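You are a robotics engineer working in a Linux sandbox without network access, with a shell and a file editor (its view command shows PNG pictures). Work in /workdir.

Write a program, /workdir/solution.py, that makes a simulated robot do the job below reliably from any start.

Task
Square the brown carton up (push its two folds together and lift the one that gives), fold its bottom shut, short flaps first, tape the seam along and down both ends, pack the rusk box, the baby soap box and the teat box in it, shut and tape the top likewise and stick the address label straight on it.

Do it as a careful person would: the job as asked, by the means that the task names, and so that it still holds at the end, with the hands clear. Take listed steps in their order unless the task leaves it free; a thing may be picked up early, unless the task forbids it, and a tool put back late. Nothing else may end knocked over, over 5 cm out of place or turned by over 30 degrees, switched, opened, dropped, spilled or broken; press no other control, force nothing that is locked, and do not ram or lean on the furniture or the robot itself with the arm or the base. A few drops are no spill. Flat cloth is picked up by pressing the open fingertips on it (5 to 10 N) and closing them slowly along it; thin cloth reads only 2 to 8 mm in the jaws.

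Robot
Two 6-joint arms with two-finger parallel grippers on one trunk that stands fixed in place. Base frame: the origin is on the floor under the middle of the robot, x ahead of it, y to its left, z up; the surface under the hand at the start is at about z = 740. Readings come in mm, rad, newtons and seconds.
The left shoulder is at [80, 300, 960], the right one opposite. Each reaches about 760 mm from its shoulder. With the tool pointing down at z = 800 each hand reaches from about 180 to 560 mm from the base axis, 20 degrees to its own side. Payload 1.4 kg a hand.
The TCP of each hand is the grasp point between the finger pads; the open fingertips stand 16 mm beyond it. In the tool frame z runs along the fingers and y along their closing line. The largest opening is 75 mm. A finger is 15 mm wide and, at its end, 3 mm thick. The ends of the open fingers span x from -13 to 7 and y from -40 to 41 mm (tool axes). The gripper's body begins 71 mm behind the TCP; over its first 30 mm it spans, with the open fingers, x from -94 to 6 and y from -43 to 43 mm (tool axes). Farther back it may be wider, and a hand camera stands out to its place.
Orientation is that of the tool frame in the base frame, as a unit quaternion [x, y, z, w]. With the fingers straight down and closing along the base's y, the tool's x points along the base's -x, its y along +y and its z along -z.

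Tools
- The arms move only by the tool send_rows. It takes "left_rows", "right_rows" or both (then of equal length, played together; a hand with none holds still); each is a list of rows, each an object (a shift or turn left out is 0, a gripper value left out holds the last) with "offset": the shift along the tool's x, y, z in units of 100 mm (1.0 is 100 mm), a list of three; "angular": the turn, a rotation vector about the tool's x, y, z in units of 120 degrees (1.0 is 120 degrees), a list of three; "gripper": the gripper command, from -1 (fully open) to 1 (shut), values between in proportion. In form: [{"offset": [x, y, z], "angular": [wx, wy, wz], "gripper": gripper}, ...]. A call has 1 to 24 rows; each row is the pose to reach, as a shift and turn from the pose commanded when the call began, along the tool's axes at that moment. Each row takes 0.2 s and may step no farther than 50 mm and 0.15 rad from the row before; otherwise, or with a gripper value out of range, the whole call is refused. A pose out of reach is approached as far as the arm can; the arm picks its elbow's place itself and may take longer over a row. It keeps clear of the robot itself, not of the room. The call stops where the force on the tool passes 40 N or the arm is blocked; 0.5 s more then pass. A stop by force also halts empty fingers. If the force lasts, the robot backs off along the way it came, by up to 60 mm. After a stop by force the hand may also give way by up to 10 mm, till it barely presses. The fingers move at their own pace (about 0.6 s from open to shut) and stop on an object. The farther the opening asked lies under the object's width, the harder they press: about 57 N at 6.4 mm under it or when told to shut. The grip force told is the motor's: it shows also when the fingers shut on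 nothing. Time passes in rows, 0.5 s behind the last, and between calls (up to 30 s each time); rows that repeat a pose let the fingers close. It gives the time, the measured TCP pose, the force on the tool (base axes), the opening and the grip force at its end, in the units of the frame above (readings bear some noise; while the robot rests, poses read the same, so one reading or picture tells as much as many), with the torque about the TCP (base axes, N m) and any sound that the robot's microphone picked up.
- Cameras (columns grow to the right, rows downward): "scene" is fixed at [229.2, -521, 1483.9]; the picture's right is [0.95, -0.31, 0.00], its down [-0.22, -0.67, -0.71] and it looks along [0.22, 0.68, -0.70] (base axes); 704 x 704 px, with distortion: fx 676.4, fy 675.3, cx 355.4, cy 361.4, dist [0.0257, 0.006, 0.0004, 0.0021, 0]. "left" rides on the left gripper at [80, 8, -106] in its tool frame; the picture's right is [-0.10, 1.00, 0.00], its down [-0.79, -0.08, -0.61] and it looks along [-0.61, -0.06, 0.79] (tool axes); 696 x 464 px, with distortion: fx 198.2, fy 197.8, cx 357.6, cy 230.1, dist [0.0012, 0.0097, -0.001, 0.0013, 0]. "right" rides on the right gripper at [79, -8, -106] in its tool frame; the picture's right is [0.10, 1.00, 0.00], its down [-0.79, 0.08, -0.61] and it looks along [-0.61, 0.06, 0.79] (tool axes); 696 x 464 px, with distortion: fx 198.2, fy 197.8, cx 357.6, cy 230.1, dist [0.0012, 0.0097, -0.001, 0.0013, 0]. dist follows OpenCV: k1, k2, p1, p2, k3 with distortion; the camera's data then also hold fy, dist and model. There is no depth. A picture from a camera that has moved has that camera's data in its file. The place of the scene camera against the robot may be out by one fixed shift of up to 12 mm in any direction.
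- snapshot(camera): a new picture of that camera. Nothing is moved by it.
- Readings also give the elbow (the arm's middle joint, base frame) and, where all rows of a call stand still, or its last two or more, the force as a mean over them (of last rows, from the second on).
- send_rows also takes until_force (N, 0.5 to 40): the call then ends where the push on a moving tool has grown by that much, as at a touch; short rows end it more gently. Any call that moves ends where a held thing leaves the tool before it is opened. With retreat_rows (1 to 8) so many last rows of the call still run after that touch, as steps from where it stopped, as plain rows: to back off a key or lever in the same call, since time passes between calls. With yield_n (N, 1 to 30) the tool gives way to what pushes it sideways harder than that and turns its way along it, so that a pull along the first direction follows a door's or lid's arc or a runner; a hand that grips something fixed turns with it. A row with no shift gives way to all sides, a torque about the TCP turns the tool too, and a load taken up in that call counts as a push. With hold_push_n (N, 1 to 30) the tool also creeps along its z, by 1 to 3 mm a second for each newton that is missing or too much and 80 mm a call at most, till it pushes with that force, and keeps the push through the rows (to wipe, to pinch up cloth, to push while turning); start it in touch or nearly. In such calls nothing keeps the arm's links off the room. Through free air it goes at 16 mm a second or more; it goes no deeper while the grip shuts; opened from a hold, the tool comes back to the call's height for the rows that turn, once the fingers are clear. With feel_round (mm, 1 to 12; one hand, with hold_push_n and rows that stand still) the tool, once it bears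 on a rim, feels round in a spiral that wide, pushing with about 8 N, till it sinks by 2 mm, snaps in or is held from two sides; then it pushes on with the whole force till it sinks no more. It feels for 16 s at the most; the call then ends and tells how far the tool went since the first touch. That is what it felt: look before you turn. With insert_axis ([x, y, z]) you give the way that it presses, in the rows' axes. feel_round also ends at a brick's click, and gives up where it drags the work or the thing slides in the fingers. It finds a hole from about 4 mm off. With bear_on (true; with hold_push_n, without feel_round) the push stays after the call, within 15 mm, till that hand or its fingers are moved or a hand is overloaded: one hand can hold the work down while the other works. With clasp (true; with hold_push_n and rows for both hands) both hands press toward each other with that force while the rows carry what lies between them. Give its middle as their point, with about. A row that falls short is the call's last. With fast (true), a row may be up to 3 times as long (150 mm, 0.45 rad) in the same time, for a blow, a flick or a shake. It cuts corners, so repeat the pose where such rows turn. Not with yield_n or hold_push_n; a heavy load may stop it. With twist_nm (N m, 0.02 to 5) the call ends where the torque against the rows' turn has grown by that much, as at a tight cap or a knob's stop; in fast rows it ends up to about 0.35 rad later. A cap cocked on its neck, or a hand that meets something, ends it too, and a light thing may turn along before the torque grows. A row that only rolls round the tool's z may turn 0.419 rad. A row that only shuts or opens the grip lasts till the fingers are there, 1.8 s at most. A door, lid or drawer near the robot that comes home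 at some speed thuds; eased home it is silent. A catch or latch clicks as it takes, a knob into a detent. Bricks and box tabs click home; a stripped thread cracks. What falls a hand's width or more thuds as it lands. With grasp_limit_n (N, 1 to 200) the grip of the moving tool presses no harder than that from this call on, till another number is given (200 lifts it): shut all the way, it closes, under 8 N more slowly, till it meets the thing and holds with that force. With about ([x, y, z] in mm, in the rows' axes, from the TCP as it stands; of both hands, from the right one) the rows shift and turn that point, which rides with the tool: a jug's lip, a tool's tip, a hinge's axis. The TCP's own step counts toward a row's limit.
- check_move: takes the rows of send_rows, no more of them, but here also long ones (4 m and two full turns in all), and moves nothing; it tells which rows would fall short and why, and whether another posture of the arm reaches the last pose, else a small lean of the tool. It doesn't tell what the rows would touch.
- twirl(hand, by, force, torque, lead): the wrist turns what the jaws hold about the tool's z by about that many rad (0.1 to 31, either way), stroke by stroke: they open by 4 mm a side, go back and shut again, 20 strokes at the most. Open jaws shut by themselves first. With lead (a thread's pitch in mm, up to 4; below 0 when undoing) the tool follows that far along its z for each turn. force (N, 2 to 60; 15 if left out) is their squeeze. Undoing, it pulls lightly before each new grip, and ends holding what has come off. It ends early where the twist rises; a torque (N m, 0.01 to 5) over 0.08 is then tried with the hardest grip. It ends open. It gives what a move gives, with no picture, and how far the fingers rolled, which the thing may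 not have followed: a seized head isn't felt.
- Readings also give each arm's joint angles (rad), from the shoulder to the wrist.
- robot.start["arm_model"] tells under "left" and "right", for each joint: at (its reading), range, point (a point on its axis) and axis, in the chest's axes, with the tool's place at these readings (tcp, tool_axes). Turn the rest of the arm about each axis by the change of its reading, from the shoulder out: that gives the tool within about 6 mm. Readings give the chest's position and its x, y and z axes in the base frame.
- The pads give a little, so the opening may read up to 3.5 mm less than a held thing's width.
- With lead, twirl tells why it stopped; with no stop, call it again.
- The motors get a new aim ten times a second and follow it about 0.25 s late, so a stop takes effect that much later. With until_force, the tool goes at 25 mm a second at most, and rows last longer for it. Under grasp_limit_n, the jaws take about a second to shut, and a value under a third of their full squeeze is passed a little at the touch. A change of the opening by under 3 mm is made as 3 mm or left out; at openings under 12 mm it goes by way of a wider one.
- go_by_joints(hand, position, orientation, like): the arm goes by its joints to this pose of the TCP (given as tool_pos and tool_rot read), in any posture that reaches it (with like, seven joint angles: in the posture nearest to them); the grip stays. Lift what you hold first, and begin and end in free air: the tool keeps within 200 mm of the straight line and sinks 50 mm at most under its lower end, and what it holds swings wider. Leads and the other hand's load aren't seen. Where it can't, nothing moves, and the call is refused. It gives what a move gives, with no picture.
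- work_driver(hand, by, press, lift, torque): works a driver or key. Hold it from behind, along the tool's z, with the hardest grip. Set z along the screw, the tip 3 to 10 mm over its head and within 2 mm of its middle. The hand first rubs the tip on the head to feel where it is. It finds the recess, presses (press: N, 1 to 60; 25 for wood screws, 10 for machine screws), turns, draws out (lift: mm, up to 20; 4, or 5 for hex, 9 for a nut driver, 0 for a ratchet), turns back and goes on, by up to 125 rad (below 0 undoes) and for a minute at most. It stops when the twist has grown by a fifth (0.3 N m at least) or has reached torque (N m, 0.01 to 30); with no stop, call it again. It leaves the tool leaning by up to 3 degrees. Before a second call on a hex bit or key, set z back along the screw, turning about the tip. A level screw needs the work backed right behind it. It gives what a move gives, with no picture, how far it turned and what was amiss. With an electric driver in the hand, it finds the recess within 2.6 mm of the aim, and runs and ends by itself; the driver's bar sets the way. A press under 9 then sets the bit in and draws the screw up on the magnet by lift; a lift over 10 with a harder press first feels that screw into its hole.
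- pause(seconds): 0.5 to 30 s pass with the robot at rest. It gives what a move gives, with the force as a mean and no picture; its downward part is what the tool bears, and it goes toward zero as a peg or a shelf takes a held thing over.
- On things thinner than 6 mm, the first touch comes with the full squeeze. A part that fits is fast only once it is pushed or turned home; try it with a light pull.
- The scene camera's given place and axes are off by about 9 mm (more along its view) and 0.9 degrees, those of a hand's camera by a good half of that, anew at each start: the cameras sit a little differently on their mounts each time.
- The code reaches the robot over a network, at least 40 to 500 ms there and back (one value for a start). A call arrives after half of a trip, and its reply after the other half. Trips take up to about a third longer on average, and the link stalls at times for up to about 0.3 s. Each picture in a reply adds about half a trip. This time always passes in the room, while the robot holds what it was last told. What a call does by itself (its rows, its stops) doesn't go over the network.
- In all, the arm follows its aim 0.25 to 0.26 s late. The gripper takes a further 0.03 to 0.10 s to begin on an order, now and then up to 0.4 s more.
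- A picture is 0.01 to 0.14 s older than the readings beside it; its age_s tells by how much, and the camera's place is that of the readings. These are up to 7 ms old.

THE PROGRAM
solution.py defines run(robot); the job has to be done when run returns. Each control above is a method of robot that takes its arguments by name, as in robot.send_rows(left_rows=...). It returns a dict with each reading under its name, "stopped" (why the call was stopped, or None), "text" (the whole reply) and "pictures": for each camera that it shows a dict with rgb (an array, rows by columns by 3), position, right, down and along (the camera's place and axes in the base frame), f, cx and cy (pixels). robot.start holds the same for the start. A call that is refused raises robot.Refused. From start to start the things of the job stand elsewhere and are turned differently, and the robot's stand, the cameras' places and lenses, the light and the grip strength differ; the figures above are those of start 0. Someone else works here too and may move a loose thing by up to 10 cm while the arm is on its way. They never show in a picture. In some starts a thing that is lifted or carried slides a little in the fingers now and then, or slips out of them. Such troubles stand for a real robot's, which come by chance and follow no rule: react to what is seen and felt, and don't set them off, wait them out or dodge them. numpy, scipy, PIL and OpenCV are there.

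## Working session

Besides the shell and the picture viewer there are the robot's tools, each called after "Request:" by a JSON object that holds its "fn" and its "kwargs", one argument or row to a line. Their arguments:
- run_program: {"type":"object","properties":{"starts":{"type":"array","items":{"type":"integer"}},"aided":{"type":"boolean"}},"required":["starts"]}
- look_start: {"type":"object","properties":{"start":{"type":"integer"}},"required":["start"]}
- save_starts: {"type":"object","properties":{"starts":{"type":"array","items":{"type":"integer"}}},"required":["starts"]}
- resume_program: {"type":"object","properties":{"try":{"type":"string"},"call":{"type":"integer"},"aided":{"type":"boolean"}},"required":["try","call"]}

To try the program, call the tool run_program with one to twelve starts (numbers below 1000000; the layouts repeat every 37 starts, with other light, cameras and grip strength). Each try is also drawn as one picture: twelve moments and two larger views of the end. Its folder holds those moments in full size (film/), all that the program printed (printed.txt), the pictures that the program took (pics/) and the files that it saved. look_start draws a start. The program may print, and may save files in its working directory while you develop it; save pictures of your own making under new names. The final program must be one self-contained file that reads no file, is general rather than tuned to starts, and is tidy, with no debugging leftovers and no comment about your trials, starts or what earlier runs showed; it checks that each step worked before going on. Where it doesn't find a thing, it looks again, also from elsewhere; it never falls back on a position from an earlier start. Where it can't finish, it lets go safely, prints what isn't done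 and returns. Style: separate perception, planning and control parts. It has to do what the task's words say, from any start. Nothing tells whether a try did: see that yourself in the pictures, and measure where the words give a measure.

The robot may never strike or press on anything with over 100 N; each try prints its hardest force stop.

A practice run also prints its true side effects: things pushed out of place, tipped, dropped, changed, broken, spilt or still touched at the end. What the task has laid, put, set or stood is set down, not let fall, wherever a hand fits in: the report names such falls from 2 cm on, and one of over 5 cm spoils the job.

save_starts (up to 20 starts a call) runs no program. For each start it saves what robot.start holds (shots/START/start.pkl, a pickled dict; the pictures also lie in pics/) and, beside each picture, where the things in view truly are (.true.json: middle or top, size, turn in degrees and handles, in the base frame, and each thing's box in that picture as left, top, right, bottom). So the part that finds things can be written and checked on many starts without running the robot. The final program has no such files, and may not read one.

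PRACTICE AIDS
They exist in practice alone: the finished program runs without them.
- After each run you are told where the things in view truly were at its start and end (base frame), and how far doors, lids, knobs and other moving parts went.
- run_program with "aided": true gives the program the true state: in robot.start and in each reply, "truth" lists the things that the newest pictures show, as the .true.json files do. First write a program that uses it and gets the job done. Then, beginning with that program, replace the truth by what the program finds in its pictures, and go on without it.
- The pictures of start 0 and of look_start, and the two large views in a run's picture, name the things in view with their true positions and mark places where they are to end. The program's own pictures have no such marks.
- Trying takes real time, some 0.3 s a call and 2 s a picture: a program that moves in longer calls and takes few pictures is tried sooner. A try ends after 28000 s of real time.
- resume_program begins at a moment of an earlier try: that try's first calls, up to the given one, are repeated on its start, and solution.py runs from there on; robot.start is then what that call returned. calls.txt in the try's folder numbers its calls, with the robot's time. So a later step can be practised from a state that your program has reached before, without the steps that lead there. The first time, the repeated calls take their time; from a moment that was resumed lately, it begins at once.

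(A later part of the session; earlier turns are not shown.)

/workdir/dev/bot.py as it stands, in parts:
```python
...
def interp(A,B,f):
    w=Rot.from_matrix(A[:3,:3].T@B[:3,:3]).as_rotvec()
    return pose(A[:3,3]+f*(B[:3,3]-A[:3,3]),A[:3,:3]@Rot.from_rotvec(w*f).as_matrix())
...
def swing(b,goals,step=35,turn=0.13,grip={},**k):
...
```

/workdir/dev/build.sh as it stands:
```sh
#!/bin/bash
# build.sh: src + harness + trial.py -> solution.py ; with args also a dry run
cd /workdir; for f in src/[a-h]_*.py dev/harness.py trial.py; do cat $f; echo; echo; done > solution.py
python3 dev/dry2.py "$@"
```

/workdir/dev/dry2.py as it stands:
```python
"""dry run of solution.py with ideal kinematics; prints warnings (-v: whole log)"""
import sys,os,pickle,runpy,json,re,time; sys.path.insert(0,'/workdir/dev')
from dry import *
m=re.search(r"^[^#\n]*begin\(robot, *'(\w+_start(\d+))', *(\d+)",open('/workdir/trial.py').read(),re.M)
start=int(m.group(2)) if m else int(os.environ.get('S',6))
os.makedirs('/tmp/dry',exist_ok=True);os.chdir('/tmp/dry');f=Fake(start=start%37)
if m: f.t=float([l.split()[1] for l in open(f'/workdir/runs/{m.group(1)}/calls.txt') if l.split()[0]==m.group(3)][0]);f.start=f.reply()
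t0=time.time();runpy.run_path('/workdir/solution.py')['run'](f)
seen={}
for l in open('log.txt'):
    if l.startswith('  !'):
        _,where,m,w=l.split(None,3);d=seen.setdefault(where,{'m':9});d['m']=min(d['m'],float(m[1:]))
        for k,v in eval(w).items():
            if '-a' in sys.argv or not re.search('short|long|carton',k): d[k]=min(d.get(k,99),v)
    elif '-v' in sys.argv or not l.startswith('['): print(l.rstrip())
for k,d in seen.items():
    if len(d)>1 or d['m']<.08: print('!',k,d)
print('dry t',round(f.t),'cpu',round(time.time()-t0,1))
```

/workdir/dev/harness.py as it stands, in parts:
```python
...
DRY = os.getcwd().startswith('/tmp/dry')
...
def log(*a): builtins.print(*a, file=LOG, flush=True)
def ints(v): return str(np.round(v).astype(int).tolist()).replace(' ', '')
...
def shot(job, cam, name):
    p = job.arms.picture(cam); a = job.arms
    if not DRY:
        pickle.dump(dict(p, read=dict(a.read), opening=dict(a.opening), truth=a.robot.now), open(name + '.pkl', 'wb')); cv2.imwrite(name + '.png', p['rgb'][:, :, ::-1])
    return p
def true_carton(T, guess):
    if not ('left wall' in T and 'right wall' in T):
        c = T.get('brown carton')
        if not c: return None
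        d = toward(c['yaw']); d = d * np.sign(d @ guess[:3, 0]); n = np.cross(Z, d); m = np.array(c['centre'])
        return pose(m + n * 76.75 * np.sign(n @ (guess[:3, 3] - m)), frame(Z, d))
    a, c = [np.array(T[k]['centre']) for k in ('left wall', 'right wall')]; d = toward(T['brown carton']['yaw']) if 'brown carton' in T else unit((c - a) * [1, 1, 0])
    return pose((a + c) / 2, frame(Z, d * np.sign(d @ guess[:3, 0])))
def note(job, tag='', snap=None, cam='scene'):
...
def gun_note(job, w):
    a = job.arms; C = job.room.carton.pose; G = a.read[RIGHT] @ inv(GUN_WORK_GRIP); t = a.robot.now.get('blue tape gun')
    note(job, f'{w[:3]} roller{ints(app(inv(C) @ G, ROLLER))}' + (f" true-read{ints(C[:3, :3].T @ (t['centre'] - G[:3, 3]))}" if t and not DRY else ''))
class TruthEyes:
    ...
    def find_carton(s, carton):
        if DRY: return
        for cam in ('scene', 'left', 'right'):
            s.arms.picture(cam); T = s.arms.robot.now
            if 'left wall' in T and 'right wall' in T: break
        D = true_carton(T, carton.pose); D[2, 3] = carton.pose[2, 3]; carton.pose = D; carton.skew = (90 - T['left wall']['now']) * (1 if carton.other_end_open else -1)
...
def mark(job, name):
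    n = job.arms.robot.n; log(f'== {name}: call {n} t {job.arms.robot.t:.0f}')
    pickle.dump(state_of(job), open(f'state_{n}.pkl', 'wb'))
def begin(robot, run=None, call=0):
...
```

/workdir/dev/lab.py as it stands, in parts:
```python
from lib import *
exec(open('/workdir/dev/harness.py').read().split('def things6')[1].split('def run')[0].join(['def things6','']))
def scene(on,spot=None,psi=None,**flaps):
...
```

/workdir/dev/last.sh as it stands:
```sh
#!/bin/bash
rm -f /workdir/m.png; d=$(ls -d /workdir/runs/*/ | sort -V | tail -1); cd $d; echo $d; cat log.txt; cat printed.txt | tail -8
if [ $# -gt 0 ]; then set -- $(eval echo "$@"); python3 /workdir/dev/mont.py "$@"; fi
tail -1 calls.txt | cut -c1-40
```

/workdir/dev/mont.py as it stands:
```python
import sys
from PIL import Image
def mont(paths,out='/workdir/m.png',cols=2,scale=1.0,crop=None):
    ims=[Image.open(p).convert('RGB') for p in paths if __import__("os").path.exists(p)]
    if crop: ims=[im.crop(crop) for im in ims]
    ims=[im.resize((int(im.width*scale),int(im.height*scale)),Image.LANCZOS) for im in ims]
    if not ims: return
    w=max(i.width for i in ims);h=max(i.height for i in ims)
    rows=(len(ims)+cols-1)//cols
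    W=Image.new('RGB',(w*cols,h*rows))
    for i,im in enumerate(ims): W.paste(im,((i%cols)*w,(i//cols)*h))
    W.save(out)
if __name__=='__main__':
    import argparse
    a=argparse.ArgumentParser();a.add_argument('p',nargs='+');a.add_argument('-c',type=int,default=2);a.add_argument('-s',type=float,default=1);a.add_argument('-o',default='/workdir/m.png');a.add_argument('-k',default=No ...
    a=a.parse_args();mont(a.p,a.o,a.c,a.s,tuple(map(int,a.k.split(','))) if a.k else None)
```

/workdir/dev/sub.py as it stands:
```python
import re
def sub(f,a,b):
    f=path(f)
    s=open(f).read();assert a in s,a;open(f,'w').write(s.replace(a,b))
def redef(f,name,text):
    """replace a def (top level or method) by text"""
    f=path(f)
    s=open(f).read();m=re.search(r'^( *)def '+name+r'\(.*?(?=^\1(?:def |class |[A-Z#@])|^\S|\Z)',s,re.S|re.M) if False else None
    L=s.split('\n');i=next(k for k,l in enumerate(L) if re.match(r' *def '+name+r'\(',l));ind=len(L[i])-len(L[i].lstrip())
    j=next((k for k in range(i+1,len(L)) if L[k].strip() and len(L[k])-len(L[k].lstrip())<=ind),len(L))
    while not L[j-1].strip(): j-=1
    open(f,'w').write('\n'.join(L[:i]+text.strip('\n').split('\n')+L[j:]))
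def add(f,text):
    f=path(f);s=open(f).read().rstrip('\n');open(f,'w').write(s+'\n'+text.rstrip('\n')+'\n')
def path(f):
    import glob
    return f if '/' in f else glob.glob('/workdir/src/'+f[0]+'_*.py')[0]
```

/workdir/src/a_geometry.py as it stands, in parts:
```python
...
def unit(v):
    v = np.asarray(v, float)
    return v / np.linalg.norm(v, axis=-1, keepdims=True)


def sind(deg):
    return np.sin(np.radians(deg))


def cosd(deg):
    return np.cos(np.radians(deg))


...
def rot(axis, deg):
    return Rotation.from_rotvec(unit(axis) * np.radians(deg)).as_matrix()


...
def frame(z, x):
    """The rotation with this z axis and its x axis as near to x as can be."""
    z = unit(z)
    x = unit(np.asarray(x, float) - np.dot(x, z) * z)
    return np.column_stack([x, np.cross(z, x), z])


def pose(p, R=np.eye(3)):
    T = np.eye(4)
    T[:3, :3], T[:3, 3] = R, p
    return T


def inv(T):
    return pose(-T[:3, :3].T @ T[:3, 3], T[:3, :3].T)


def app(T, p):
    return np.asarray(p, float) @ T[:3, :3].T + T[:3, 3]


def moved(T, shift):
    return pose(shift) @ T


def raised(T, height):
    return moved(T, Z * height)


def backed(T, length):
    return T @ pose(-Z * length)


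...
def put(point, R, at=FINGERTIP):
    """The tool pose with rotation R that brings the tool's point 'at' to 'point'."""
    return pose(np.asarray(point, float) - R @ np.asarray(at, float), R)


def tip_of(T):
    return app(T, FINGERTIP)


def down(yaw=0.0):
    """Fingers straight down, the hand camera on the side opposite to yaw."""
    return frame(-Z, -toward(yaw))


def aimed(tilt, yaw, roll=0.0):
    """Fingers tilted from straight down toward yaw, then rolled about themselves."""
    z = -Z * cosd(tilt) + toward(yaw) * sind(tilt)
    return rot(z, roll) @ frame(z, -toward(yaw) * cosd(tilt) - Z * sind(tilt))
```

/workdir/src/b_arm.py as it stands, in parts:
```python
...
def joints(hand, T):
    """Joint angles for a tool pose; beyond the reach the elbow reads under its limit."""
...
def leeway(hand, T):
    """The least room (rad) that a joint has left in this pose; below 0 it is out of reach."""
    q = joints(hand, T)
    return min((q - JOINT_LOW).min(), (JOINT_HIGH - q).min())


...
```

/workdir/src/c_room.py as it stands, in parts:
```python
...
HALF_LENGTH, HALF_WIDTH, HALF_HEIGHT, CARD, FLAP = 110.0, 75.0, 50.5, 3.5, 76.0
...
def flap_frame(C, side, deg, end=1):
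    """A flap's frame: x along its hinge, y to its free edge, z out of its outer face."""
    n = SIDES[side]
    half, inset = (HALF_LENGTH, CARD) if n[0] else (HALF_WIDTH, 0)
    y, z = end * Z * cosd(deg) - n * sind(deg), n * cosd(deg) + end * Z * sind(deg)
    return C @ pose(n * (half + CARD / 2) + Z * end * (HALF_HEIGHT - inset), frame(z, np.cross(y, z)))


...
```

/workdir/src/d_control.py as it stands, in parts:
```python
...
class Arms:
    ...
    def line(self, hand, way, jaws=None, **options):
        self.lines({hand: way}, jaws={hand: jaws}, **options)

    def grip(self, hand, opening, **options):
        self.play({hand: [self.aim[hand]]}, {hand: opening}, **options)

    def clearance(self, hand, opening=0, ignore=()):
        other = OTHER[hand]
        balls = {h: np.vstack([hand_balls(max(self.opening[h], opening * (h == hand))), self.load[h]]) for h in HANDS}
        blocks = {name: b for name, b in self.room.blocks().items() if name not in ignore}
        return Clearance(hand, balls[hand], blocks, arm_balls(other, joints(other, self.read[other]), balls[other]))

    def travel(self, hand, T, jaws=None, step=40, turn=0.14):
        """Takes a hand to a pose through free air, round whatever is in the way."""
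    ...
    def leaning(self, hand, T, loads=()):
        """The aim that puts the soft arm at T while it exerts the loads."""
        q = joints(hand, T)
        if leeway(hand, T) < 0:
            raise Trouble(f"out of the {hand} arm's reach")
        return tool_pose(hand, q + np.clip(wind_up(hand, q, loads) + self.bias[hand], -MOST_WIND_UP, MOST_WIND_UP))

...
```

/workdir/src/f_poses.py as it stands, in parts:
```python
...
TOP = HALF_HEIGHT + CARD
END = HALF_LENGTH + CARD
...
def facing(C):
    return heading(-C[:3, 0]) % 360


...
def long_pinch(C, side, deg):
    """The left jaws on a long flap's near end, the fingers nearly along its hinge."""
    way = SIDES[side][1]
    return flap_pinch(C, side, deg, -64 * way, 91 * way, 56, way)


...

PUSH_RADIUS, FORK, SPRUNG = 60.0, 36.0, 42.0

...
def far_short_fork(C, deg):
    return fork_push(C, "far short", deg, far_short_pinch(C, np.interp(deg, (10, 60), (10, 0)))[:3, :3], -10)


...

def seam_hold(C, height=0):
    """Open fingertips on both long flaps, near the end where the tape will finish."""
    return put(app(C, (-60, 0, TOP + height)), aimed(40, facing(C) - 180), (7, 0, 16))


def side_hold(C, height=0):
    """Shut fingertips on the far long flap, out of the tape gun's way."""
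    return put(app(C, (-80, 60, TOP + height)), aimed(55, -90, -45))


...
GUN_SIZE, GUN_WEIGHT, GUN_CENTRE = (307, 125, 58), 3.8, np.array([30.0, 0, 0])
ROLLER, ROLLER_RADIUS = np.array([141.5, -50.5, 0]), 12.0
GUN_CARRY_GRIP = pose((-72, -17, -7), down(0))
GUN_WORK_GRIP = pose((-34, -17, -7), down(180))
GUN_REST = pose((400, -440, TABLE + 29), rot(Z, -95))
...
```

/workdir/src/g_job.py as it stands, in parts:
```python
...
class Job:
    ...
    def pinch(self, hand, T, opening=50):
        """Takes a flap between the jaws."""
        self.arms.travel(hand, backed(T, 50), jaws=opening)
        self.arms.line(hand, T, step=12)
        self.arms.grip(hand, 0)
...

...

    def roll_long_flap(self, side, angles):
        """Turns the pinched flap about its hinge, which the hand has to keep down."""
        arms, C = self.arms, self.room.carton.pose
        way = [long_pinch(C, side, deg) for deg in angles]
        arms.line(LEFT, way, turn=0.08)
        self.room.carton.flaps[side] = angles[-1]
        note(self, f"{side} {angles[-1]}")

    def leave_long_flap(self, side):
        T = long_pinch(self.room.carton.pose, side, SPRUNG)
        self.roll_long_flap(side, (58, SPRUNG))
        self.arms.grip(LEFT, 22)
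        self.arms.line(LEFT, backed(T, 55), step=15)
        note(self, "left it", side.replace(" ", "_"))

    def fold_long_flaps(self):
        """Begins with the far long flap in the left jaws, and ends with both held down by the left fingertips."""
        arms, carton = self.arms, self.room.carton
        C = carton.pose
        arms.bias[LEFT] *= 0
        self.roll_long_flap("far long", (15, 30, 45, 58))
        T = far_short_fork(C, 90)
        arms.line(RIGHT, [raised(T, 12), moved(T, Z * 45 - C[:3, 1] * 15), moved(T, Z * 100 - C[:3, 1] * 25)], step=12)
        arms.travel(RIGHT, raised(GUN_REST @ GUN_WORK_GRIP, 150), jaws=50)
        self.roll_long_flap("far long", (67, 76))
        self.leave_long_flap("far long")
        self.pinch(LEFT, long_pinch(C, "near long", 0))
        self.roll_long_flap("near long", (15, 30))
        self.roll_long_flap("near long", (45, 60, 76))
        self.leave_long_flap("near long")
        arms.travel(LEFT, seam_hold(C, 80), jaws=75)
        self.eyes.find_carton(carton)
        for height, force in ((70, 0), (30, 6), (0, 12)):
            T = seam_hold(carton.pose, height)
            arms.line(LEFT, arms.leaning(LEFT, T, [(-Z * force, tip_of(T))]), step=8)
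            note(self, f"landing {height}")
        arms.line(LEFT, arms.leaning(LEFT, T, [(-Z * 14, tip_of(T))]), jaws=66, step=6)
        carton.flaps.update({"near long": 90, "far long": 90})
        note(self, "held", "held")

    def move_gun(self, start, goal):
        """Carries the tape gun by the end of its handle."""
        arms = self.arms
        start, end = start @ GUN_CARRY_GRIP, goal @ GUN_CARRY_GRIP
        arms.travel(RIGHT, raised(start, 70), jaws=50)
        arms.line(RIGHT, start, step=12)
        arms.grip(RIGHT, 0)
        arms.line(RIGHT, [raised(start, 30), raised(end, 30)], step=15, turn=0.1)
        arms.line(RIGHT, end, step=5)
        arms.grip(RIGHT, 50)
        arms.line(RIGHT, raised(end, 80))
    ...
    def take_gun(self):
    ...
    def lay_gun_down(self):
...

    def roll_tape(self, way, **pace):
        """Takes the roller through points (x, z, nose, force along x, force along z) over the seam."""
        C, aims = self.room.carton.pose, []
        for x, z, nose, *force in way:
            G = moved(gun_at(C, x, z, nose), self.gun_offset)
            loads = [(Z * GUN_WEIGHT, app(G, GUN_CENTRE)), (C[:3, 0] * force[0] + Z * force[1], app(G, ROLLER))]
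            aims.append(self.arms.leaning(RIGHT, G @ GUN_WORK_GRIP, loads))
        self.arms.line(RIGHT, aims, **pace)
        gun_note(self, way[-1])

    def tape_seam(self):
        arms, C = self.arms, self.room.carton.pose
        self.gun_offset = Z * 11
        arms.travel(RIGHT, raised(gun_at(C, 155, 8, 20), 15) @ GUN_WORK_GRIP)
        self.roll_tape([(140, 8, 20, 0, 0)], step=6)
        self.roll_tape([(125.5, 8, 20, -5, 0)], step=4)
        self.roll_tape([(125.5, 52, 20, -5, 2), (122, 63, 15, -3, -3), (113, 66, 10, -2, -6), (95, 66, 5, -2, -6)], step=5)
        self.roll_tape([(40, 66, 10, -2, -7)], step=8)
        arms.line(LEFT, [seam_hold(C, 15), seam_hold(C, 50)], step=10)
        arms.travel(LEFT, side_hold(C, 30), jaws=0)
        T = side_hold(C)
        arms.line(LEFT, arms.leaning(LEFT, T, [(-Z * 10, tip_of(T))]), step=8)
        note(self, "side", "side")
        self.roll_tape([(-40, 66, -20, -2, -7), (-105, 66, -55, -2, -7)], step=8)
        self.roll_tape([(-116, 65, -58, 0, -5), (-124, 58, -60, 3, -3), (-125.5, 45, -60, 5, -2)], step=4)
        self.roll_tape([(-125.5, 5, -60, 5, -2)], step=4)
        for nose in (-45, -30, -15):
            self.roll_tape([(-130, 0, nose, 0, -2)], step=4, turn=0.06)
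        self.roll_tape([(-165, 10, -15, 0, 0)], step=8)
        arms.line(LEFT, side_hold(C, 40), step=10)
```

```bash
cd /workdir; python3 - <<'E'
import sys; sys.path.insert(0,'/workdir/dev')
from sub import *
sub('f','-64 * way, 91 * way, 56, way','-64 * way, 93 * way, 60, way')
redef('f','seam_hold','''
def far_long_press(C, deg):
    """The right fingertips on the far long flap, clear of the near one's swing."""
    return put(app(flap_frame(C, "far long", deg), (-65, 44, CARD / 2)), aimed(20, facing(C) - 150, 45))


def seam_hold(C, deg=90):
    """The left fingertips on both long flaps, near the end where the tape will finish; with the jaws' opening."""
    _, across, height = app(flap_frame(np.eye(4), "far long", deg), (0, 56, CARD / 2))
    return put(app(C, (-60, 0, height)), aimed(35, facing(C) - 180), (7, 0, 16)), min(2 * across, 75)
''')
sub('f','60.0, 36.0, 42.0','60.0, 36.0, 40.0')
redef('g','roll_long_flap','''
    def roll_long_flap(self, side, angles):
        """Turns the pinched flap about its hinge."""
        self.arms.line(LEFT, [long_pinch(self.room.carton.pose, side, deg) for deg in angles], turn=0.08)
        self.room.carton.flaps[side] = angles[-1]
        note(self, f"{side} {angles[-1]}")
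''')
redef('g','leave_long_flap','''
    def leave_long_flap(self, side):
        carton = self.room.carton
        self.arms.grip(LEFT, 14)
        self.arms.line(LEFT, backed(long_pinch(carton.pose, side, carton.flaps[side]), 40), step=12)
        note(self, "left it", side.replace(" ", "_"))

    def press(self, hand, T, force, **pace):
        self.arms.line(hand, self.arms.leaning(hand, T, [(-Z * force, tip_of(T))]), **{"step": 8, **pace})
''')
redef('g','fold_long_flaps','''
    def fold_long_flaps(self):
        """Begins with the far long flap in the left jaws, and ends with both held down by the left fingertips."""
        arms, carton = self.arms, self.room.carton
        C = carton.pose
        arms.bias[LEFT] *= 0
        self.roll_long_flap("far long", (15, 30, 45, 58))
        T = far_short_fork(C, 90)
        arms.line(RIGHT, [raised(T, 12), moved(T, Z * 45 - C[:3, 1] * 15), moved(T, Z * 70 - C[:3, 1] * 20)], step=12)
        self.roll_long_flap("far long", (72,))
        arms.travel(RIGHT, raised(far_long_press(C, 72), 30), jaws=0)
        self.press(RIGHT, far_long_press(C, 72), 6)
        note(self, "pressed")
        self.leave_long_flap("far long")
        self.press(RIGHT, far_long_press(C, 90), 10)
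        carton.flaps["far long"] = 90
        self.pinch(LEFT, long_pinch(C, "near long", 0))
        note(self, "pinched")
        self.roll_long_flap("near long", (15, 30))
        self.roll_long_flap("near long", (45, 60, 80))
        self.roll_long_flap("near long", (60, SPRUNG))
        self.leave_long_flap("near long")
        arms.line(RIGHT, [far_long_press(C, deg) for deg in (75, 60, 45)] + [raised(far_long_press(C, 45), 45)], step=10)
        carton.flaps["far long"] = 45
        arms.travel(RIGHT, raised(GUN_REST @ GUN_WORK_GRIP, 150), jaws=50)
        arms.travel(LEFT, raised(seam_hold(C, SPRUNG)[0], 40), jaws=75)
        note(self, "above")
        self.eyes.find_carton(carton)
        for deg in (SPRUNG, 50, 62, 75, 90):
            T, opening = seam_hold(carton.pose, deg)
            self.press(LEFT, T, 13 * sind(deg) * (deg > SPRUNG), jaws=opening)
            note(self, f"landing {deg}")
        carton.flaps.update({"near long": 90, "far long": 90})
        note(self, "held", "held")
''')
sub('g','[seam_hold(C, 15), seam_hold(C, 50)]','raised(seam_hold(C)[0], 50)')
E
cat > trial.py <<'E'
def trial(robot):
    job = begin(robot, '053_start6', 118); arms = job.arms
    job.fold_long_flaps(); mark(job, 'long')
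    if not DRY and min(arms.robot.now[k]['now'] for k in ('front bottom flap', 'back bottom flap')) < 80: return
    job.move_gun(pose((414, -451, 769), rot(Z, -6)), GUN_REST); job.take_gun(); mark(job, 'gun')
    job.tape_seam(); shot(job, 'left', 'l'); mark(job, 'taped')
    job.lay_gun_down(); shot(job, 'scene', 'end'); mark(job, 'laid')
E
sed -i "s/'short|long|carton'/'short|long|carton|gun|table'/" dev/dry2.py; dev/build.sh
```

```text
Traceback (most recent call last):
  File "/workdir/solution.py", line 845, in run
  File "/workdir/solution.py", line 851, in trial
  File "/workdir/solution.py", line 663, in fold_long_flaps
  File "/workdir/solution.py", line 404, in line
  File "/workdir/solution.py", line 401, in lines
  File "/workdir/solution.py", line 837, in checked
  File "/workdir/solution.py", line 383, in play
<run_path>.Trouble: out of the right arm's reach

! fold_long_flaps:663 {'m': -0.14}
dry t 240 cpu 0.4
```

```bash
cd /workdir; python3 - <<'E'
import sys; sys.path.insert(0,'/workdir/dev')
from sub import *
sub('f','''(-65, 44, CARD / 2)), aimed(20, facing(C) - 150, 45))''','''(-65, 44, CARD / 2)) + Z * height, aimed(20 + height / 4, facing(C) - 150, 45))''')
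sub('f','def far_long_press(C, deg):','def far_long_press(C, deg, height=0):')
sub('g','raised(far_long_press(C, 45), 45)','far_long_press(C, 45, 45)');sub('g','raised(far_long_press(C, 72), 30)','far_long_press(C, 72, 30)')
E
dev/build.sh
```

```text
== long: call 145 t 262
== gun: call 156 t 289
== taped: call 175 t 343
== laid: call 181 t 357
dry t 357 cpu 1.8
```

Request:
{"fn": "resume_program", "kwargs": {
  "try": "053_start6",
  "call": 118,
  "aided": true
}}

```text
start 6: the program ran to its end; ended at 369 s after 65 calls; force stops 0; side effects: none; picture: runs/056_start6/film.png
truly, at the start (base frame, mm): brown carton middle [386.0, -45.0, 742.0], turned -90.0 degrees; rusk box middle [286.0, 178.0, 760.0], turned -86.0 degrees; brown carton inside top [341.0, -45.0, 818.0], turned -90.0 degrees; baby soap box middle [391.0, 177.0, 756.0], turned -88.0 degrees; teat box middle [388.0, 361.0, 760.0], turned -171.0 degrees; address label middle [520.0, 190.0, 815.0], turned -90.0 degrees; brown carton left bottom flap middle [301.0, -10.0, 748.0], turned to 0.0 degrees (shut 90.0, open 0.0); brown carton front bottom flap middle [297.0, -45.0, 742.0], turned to 0.0 degrees (shut 90.0, open 0.0); brown carton left wall middle [386.0, -10.0, 748.0], turned to 2.0 degrees (shut 90.0, open 0.0); brown carton back bottom flap middle [297.0, -195.0, 751.0], turned to 0.0 degrees (shut 90.0, open 0.0); brown carton back wall middle [386.0, -195.0, 751.0], turned to 178.0 degrees (shut 90.0, open 0.0); brown carton left top flap middle [471.0, -10.0, 748.0], turned to 0.0 degrees (shut 90.0, open 0.0); brown carton right bottom flap middle [301.0, -230.0, 744.0], turned to -0.0 degrees (shut 90.0, open 0.0); brown carton front top flap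 middle [475.0, -45.0, 742.0], turned to 0.0 degrees (shut 90.0, open 0.0); brown carton right wall middle [386.0, -230.0, 744.0], turned to 2.0 degrees (shut 90.0, open 0.0); label feeder middle [546.0, 190.0, 777.0], turned -90.0 degrees
truly, at the end (base frame, mm): brown carton middle [404.0, -102.0, 866.0], turned -38.0 degrees; rusk box middle [286.0, 178.0, 760.0], turned -86.0 degrees; brown carton inside top [451.0, -41.0, 911.0], turned -38.0 degrees; teat box middle [388.0, 361.0, 760.0], turned -171.0 degrees; address label middle [520.0, 190.0, 815.0], turned -90.0 degrees; brown carton left bottom flap middle [392.0, 5.0, 913.0], turned to 90.1 degrees (shut 90.0, open 0.0); blue tape gun middle [397.0, -435.0, 769.0], turned -96.0 degrees; brown carton back bottom flap middle [474.0, -10.0, 917.0], turned to 90.3 degrees (shut 90.0, open 0.0); brown carton left wall middle [362.0, 28.0, 866.0], turned to 90.3 degrees (shut 90.0, open 0.0); brown carton back wall middle [497.0, 20.0, 866.0], turned to 89.7 degrees (shut 90.0, open 0.0); brown carton front bottom flap middle [427.0, -72.0, 917.0], turned to 90.3 degrees (shut 90.0, open 0.0); brown carton right bottom flap middle [508.0, -86.0, 913.0], turned to 90.0 degrees (shut 90.0, open 0.0); brown carton left top flap middle [363.0, 27.0, 782.0], turned to 1.0 degrees (shut 90.0, open 0.0); brown carton back top flap middle [497.0, 20.0, 778.0], turned to -0.0 degrees (shut 90.0, open 0.0); brown carton right wall middle [539.0, -109.0, 866.0], turned to 90.3 degrees (shut 90.0, open 0.0); brown carton front top flap middle [405.0, -101.0, 778.0], turned to 1.9 degrees (shut 90.0, open 0.0)
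truly, parts that move: brown carton left bottom flap turns from 90 (shut) to 0 (open) degrees: 0 at the start, 0 to 90.1 on the way, 90.1 at the end; brown carton front bottom flap turns from 90 (shut) to 0 (open) degrees: 0 at the start, -1.2 to 90.3 on the way, 90.3 at the end; brown carton left wall turns from 90 (shut) to 0 (open) degrees: 2 at the start, 2 to 92.4 on the way, 90.3 at the end; brown carton back bottom flap turns from 90 (shut) to 0 (open) degrees: 0 at the start, 0 to 90.3 on the way, 90.3 at the end; brown carton back wall turns from 90 (shut) to 0 (open) degrees: 178 at the start, 87.6 to 178 on the way, 89.7 at the end; brown carton left top flap turns from 90 (shut) to 0 (open) degrees: 0 at the start, 0 to 1.1 on the way, 1 at the end; brown carton right bottom flap turns from 90 (shut) to 0 (open) degrees: -0 at the start, -0 to 102 on the way, 90 at the end; brown carton front top flap turns from 90 (shut) to 0 (open) degrees: 0 at the start, -0.9 to 4.6 on the way, 1.9 at the end
```

```bash
cd /workdir; dev/last.sh far_long.png near_long.png held.png side.png end.png l.png -c 3 -s 1 -k 280,130,620,480
```

```text
/workdir/runs/056_start6/
[206] far long 58 Le[0,-9,5]F[-3,3,0] Re[4,3,2]F[-1,0,-1] bb=57 lb=88 lw=87 rb=102 d[6,-6,4] 5.0deg t90
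[211] far long 72 Le[1,-5,4]F[-5,2,0] bb=69 lb=88 lw=88 rb=89 d[7,3,2] 7.0deg t88
[217] pressed Re[6,7,13]F[2,0,-11] bb=74 lb=88 lw=89 rb=89 d[6,5,1] 7.0deg t90
[220] left it Re[3,7,7]F[1,-1,-5] bb=81 lb=89 lw=89 rb=89 d[4,4,0] 8.0deg t90
[231] pinched Le[-2,-4,-1]F[-2,4,3] Re[11,13,15]F[1,-1,-11] w2.3 w0.0 bb=90 lb=90 lw=89 rb=90 d[5,9,0] 6.0deg t90
[233] near long 30 Le[0,-2,5]F[1,-2,-2] Re[12,14,15]F[1,-1,-11] bb=90 fb=25 lb=90 lw=92 rb=90 d[7,13,0] 4.0deg t90
[237] near long 80 Le[-3,-1,4]F[1,0,-2] Re[12,12,15]F[1,-1,-11] bb=90 fb=77 lb=90 lw=92 rb=90 d[10,10,0] 6.0deg t90
[240] near long 40.0 Le[-1,-3,2]F[-2,6,2] Re[12,13,15]F[1,-1,-11] bb=90 fb=40 lb=90 lw=92 rb=90 d[9,10,0] 6.0deg t90
[243] left it Re[12,12,15]F[1,-1,-11] bb=90 fb=38 lb=90 lw=92 rb=90 d[9,10,0] 6.0deg t90
[258] above bb=53 fb=38 lb=88 lw=91 rb=87 d[11,9,0] 6.0deg t90
[261] landing 40.0 Le[-1,-3,2]F[1,0,-2] bb=53 fb=43 lb=88 lw=90 rb=87 d[0,0,0] 0.0deg t90
[262] landing 50 Le[9,-12,9]F[0,2,-4] bb=61 fb=57 lb=88 lw=90 rb=88 d[0,3,0] -1.0deg t90
[264] landing 62 Le[11,-11,11]F[-1,1,-6] bb=72 fb=71 lb=89 lw=90 rb=88 d[-2,6,0] -2.0deg t90
[265] landing 75 Le[14,-12,13]F[-1,1,-7] bb=84 fb=84 lb=89 lw=90 rb=89 d[-2,6,0] -2.0deg t90
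[266] landing 90 Le[14,-14,20]F[3,-2,-16] bb=89 fb=90 lb=90 lw=90 rb=90 d[-2,7,0] -2.0deg t90
[266] held Le[14,-14,20]F[3,-2,-16] bb=89 fb=90 lb=90 lw=90 rb=90 d[-2,7,0] -2.0deg t90
== long: call 146 t 266
== gun: call 158 t 298
[304] (140, 8, 20) roller[140,-1,17] true-read[1,6,-11] Le[14,-14,20]F[3,-2,-16] Re[0,0,-15]F[-1,-1,5] bb=89 fb=90 lb=90 lw=90 rb=90 d[-2,7,0] -2.0deg t90
[307] (125.5, 8, 20) roller[125,0,17] true-read[4,5,-10] Le[14,-14,20]F[3,-2,-16] Re[14,-10,-4]F[-6,0,2] bb=89 fb=90 lb=90 lw=90 rb=90 d[-2,6,0] -2.0deg t90 heard: rip
[312] (95, 66, 5) roller[76,-6,71] true-read[2,4,-10] Le[14,-15,20]F[3,-2,-16] bb=90 fb=90 lb=90 lw=90 rb=90 d[-2,6,0] -2.0deg t90 heard: rip, rip, rip
[315] (40, 66, 10) roller[24,-6,70] true-read[2,4,-10] Le[14,-15,20]F[3,-2,-16] bb=90 fb=90 lb=90 lw=90 rb=90 d[-2,6,0] -2.0deg t90 heard: rip
[322] side Le[-3,-13,23]F[1,-2,-13] bb=90 fb=90 ft=4 lb=90 lw=90 rb=90 d[-2,2,0] -2.0deg t90
[334] (-105, 66, -55) roller[-110,2,75] true-read[9,3,-11] Le[-3,-14,24]F[1,-1,-13] Re[3,-2,11]F[-1,1,-2] bb=90 fb=90 ft=5 lb=90 lw=90 rb=90 d[-2,1,0] -2.0deg t90 heard: rip, rip, rip, rip heard: rip, rip, rip
[336] (-125.5, 45, -60) roller[-104,-8,74] true-read[8,4,-11] Le[-4,-14,24]F[1,-1,-13] bb=90 fb=90 ft=5 lb=90 lw=90 rb=90 d[-2,1,0] -2.0deg t90
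[339] (-125.5, 5, -60) roller[-93,-2,67] true-read[7,3,-8] Le[-4,-14,24]F[1,-1,-13] Re[1,2,21]F[-5,-4,-4] bb=90 fb=90 ft=5 lb=90 lw=90 rb=90 d[-2,1,0] -2.0deg t90 heard: rip
[342] (-130, 0, -45) roller[-101,15,66] true-read[9,3,-7] Le[-4,-14,24]F[1,-1,-13] Re[6,-3,30]F[-2,2,-6] bb=90 fb=90 ft=5 lb=90 lw=90 rb=90 d[-2,1,0] -2.0deg t90
[345] (-130, 0, -30) roller[-104,30,71] true-read[9,2,-8] Le[-4,-14,24]F[1,-1,-13] Re[5,-2,43]F[-4,-1,-8] bb=90 fb=90 ft=5 lb=90 lw=90 rb=90 d[-2,1,0] -2.0deg t90
[348] (-130, 0, -15) roller[-104,40,74] true-read[8,3,-6] Le[-4,-14,24]F[1,-1,-13] Re[6,-3,51]F[-4,-1,-9] bb=90 fb=90 ft=5 lb=90 lw=90 rb=90 d[-2,1,0] -2.0deg t90
[351] (-165, 10, -15) roller[-165,-1,20] true-read[6,1,-15] Le[-4,-14,24]F[1,-1,-13] Re[-2,-1,-22]F[-3,-4,4] bb=90 fb=90 ft=5 lb=90 lw=90 rb=90 d[-2,1,0] -2.0deg t90
== taped: call 177 t 353
== laid: call 183 t 369
183 369.0 s snapshot
```

View /workdir/m.png

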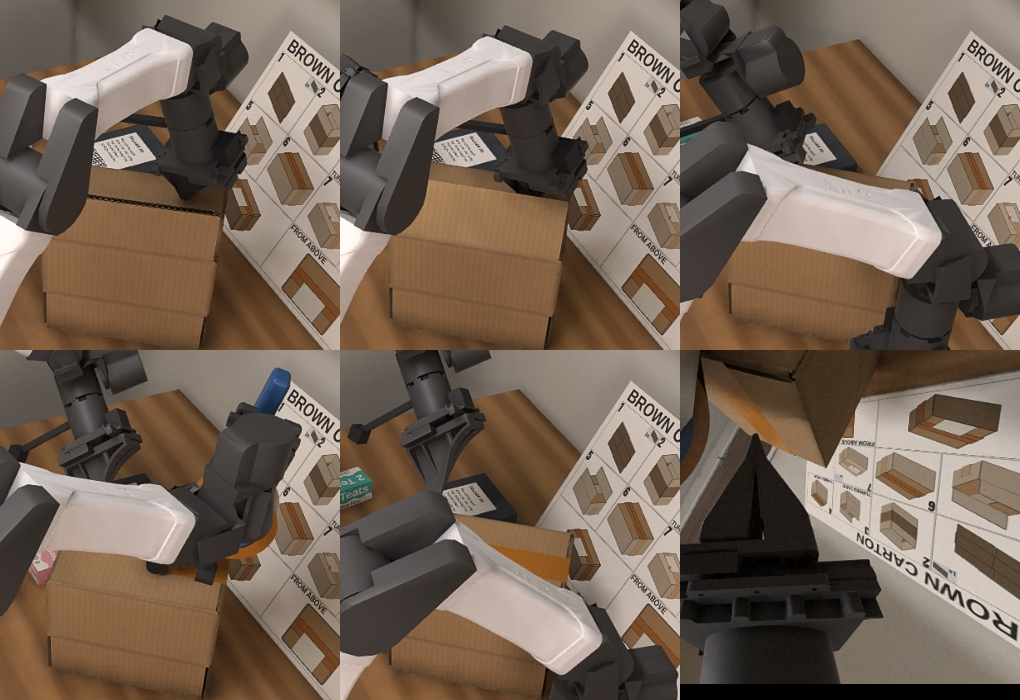

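```bash
cd /workdir; python3 - <<'E'
import sys; sys.path.insert(0,'/workdir/dev')
from sub import *
add('f','''

def seam_path(s):
    """The roller's middle (x, z), the surface's normal and the way ahead, s mm from the middle of the seam."""
    side, beyond = (-1 if s > 0 else 1), max(abs(s) - END, 0)
    turn = min(np.degrees(beyond / ROLLER_RADIUS), 90)
    normal = np.array([side * sind(turn), 0, cosd(turn)])
    edge = np.array([side * min(abs(s), END), 0, TOP - max(beyond - ROLLER_RADIUS * np.pi / 2, 0)])
    return edge + ROLLER_RADIUS * normal, normal, np.cross(normal, Y)


def seam_nose(s):
    return np.interp(s, (-130, -95, -40, 40, 105, 125), (20, 8, 10, -20, -55, -60))


def seam_pressure(s):
    """Lighter round the edges, where the soft arm would jump."""
    return np.interp(abs(s), (95, 112, 132, 145), (7, 3, 3, 5.5))
''')
redef('f','gun_at','''
def gun_at(C, roller, nose):
    """The gun with its roller's middle at this point of the carton; nose is its angle from straight down."""
    R = frame(-C[:3, 1], -Z * cosd(nose) - C[:3, 0] * sind(nose))
    return put(app(C, roller), R, ROLLER)
''')
redef('g','roll_tape','''
    def gun_aim(self, roller, nose, force=np.zeros(3)):
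        """The right hand's aim for a roller that exerts this force; both in the carton's frame."""
        C = self.room.carton.pose
        G = gun_at(C, roller + self.gun_offset, nose)
        loads = [(Z * GUN_WEIGHT, app(G, GUN_CENTRE)), (C[:3, :3] @ force, app(G, ROLLER))]
        return self.arms.leaning(RIGHT, G @ GUN_WORK_GRIP, loads)

    def roll_tape(self, stops):
        """Rolls from stop to stop; each reading corrects the surface's place and the pull that the tape needs."""
        for start, stop in zip(stops, stops[1:]):
            aims = []
            for s in np.linspace(start, stop, 2 + int(abs(stop - start) / 12))[1:]:
                roller, normal, ahead = seam_path(s)
                aims.append(self.gun_aim(roller, seam_nose(s), self.pull * ahead - seam_pressure(s) * normal))
            self.arms.line(RIGHT, aims, step=7, turn=0.1)
            at = app(inv(self.room.carton.pose) @ self.arms.read[RIGHT] @ inv(GUN_WORK_GRIP), ROLLER)
            error = (at - roller - self.gun_offset) * (not DRY)
            self.pull = np.clip(self.pull - 0.12 * error @ ahead, -2, 3)
            if max(abs(normal)) > 0.99:
                self.gun_offset = np.clip(self.gun_offset + 0.7 * (error @ normal) * normal, -18, 18)
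            gun_note(self, f"s{stop} e{error @ ahead:.0f},{error @ normal:.0f} p{self.pull:.1f}")
''')
redef('g','tape_seam','''
    def tape_seam(self):
        arms, C = self.arms, self.room.carton.pose
        self.gun_offset, self.pull = Z * 8, 0.0
        first, last = seam_path(-TAPE_RUN)[0], seam_path(TAPE_RUN)[0]
        arms.travel(RIGHT, self.gun_aim(first + 30 * X, 20))
        arms.line(RIGHT, self.gun_aim(first + 10 * X, 20), step=7)
        self.roll_tape((-TAPE_RUN, -TAPE_RUN, -160, -140, -128, -118, -105, -80, -40))
        arms.line(LEFT, raised(seam_hold(C)[0], 50), step=10)
        arms.travel(LEFT, side_hold(C, 30), jaws=0)
        self.press(LEFT, side_hold(C), 12)
        note(self, "side")
        self.roll_tape((-40, 20, 70, 100, 114, 124, 134, 146, 162, TAPE_RUN))
        for nose in (-45, -30, -15):
            arms.line(RIGHT, self.gun_aim(last - 4 * X - 3 * Z, nose, -2 * Z), step=5, turn=0.06)
            gun_note(self, f"cut {nose}")
        arms.line(RIGHT, self.gun_aim(last - 40 * X + 10 * Z, -15), step=8)
        arms.line(LEFT, side_hold(C, 40), step=10)
''')
sub('f','ROLLER, ROLLER_RADIUS = np.array([141.5, -50.5, 0]), 12.0','ROLLER, ROLLER_RADIUS, TAPE_RUN = np.array([141.5, -50.5, 0]), 12.0, 180')
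sub('/workdir/dev/harness.py',"note(job, f'{w[:3]} roller{ints(app(inv(C) @ G, ROLLER))}' + (f\" true-read{ints(C[:3, :3].T @ (t['centre'] - G[:3, 3]))}\" if t and not DRY else ''))",
"c = a.robot.now.get('brown carton'); log(f'[{a.robot.t:.0f}] {w} roller{ints(app(inv(C) @ G, ROLLER))}', ints(C[:3, :3].T @ (t['centre'] - G[:3, 3])) if t else '', 'd' + ints(app(inv(C), true_carton(a.robot.now, C)[:3, 3])) if c else '', *[l[7:] for l in a.heard[getattr(a, 'told', 0):]]); a.told = len(a.heard)")
E
cat > trial.py <<'E'
def look(job, hand, eye, at, name, roll=0):
    """puts a hand camera at eye looking at 'at'"""
    best = None
    for r in range(0, 360, 15):
        d = unit(np.subtract(at, eye)); K = pose(eye, rot(d, r) @ frame(d, Z)); T = K @ inv(pose((80, 0, -106), frame((-.61, 0, .79), X)))
        m = leeway(hand, T); c = job.arms.clearance(hand)(joints(hand, T)).min()
        if c > 20 and (best is None or m > best[0]): best = m, T
    job.arms.travel(hand, best[1]); shot(job, hand, name)
def trial(robot):
    job = begin(robot, '056_start6', 158); arms = job.arms; C = job.room.carton.pose
    job.tape_seam(); mark(job, 'taped')
    job.lay_gun_down(); mark(job, 'laid')
    look(job, LEFT, app(C, (-210, 0, 150)), app(C, (-60, 0, 30)), 'near'); arms.travel(LEFT, pose((300, 350, 1000), down(0)))
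    look(job, RIGHT, app(C, (190, -70, 130)), app(C, (80, 0, 30)), 'far'); mark(job, 'looked')
E
dev/build.sh
```

```text
== taped: call 185 t 361
== laid: call 190 t 374
Traceback (most recent call last):
  File "/workdir/solution.py", line 872, in run
  File "/workdir/solution.py", line 888, in trial
  File "/workdir/solution.py", line 883, in look
TypeError: 'NoneType' object is not subscriptable

dry t 374 cpu 0.9
```

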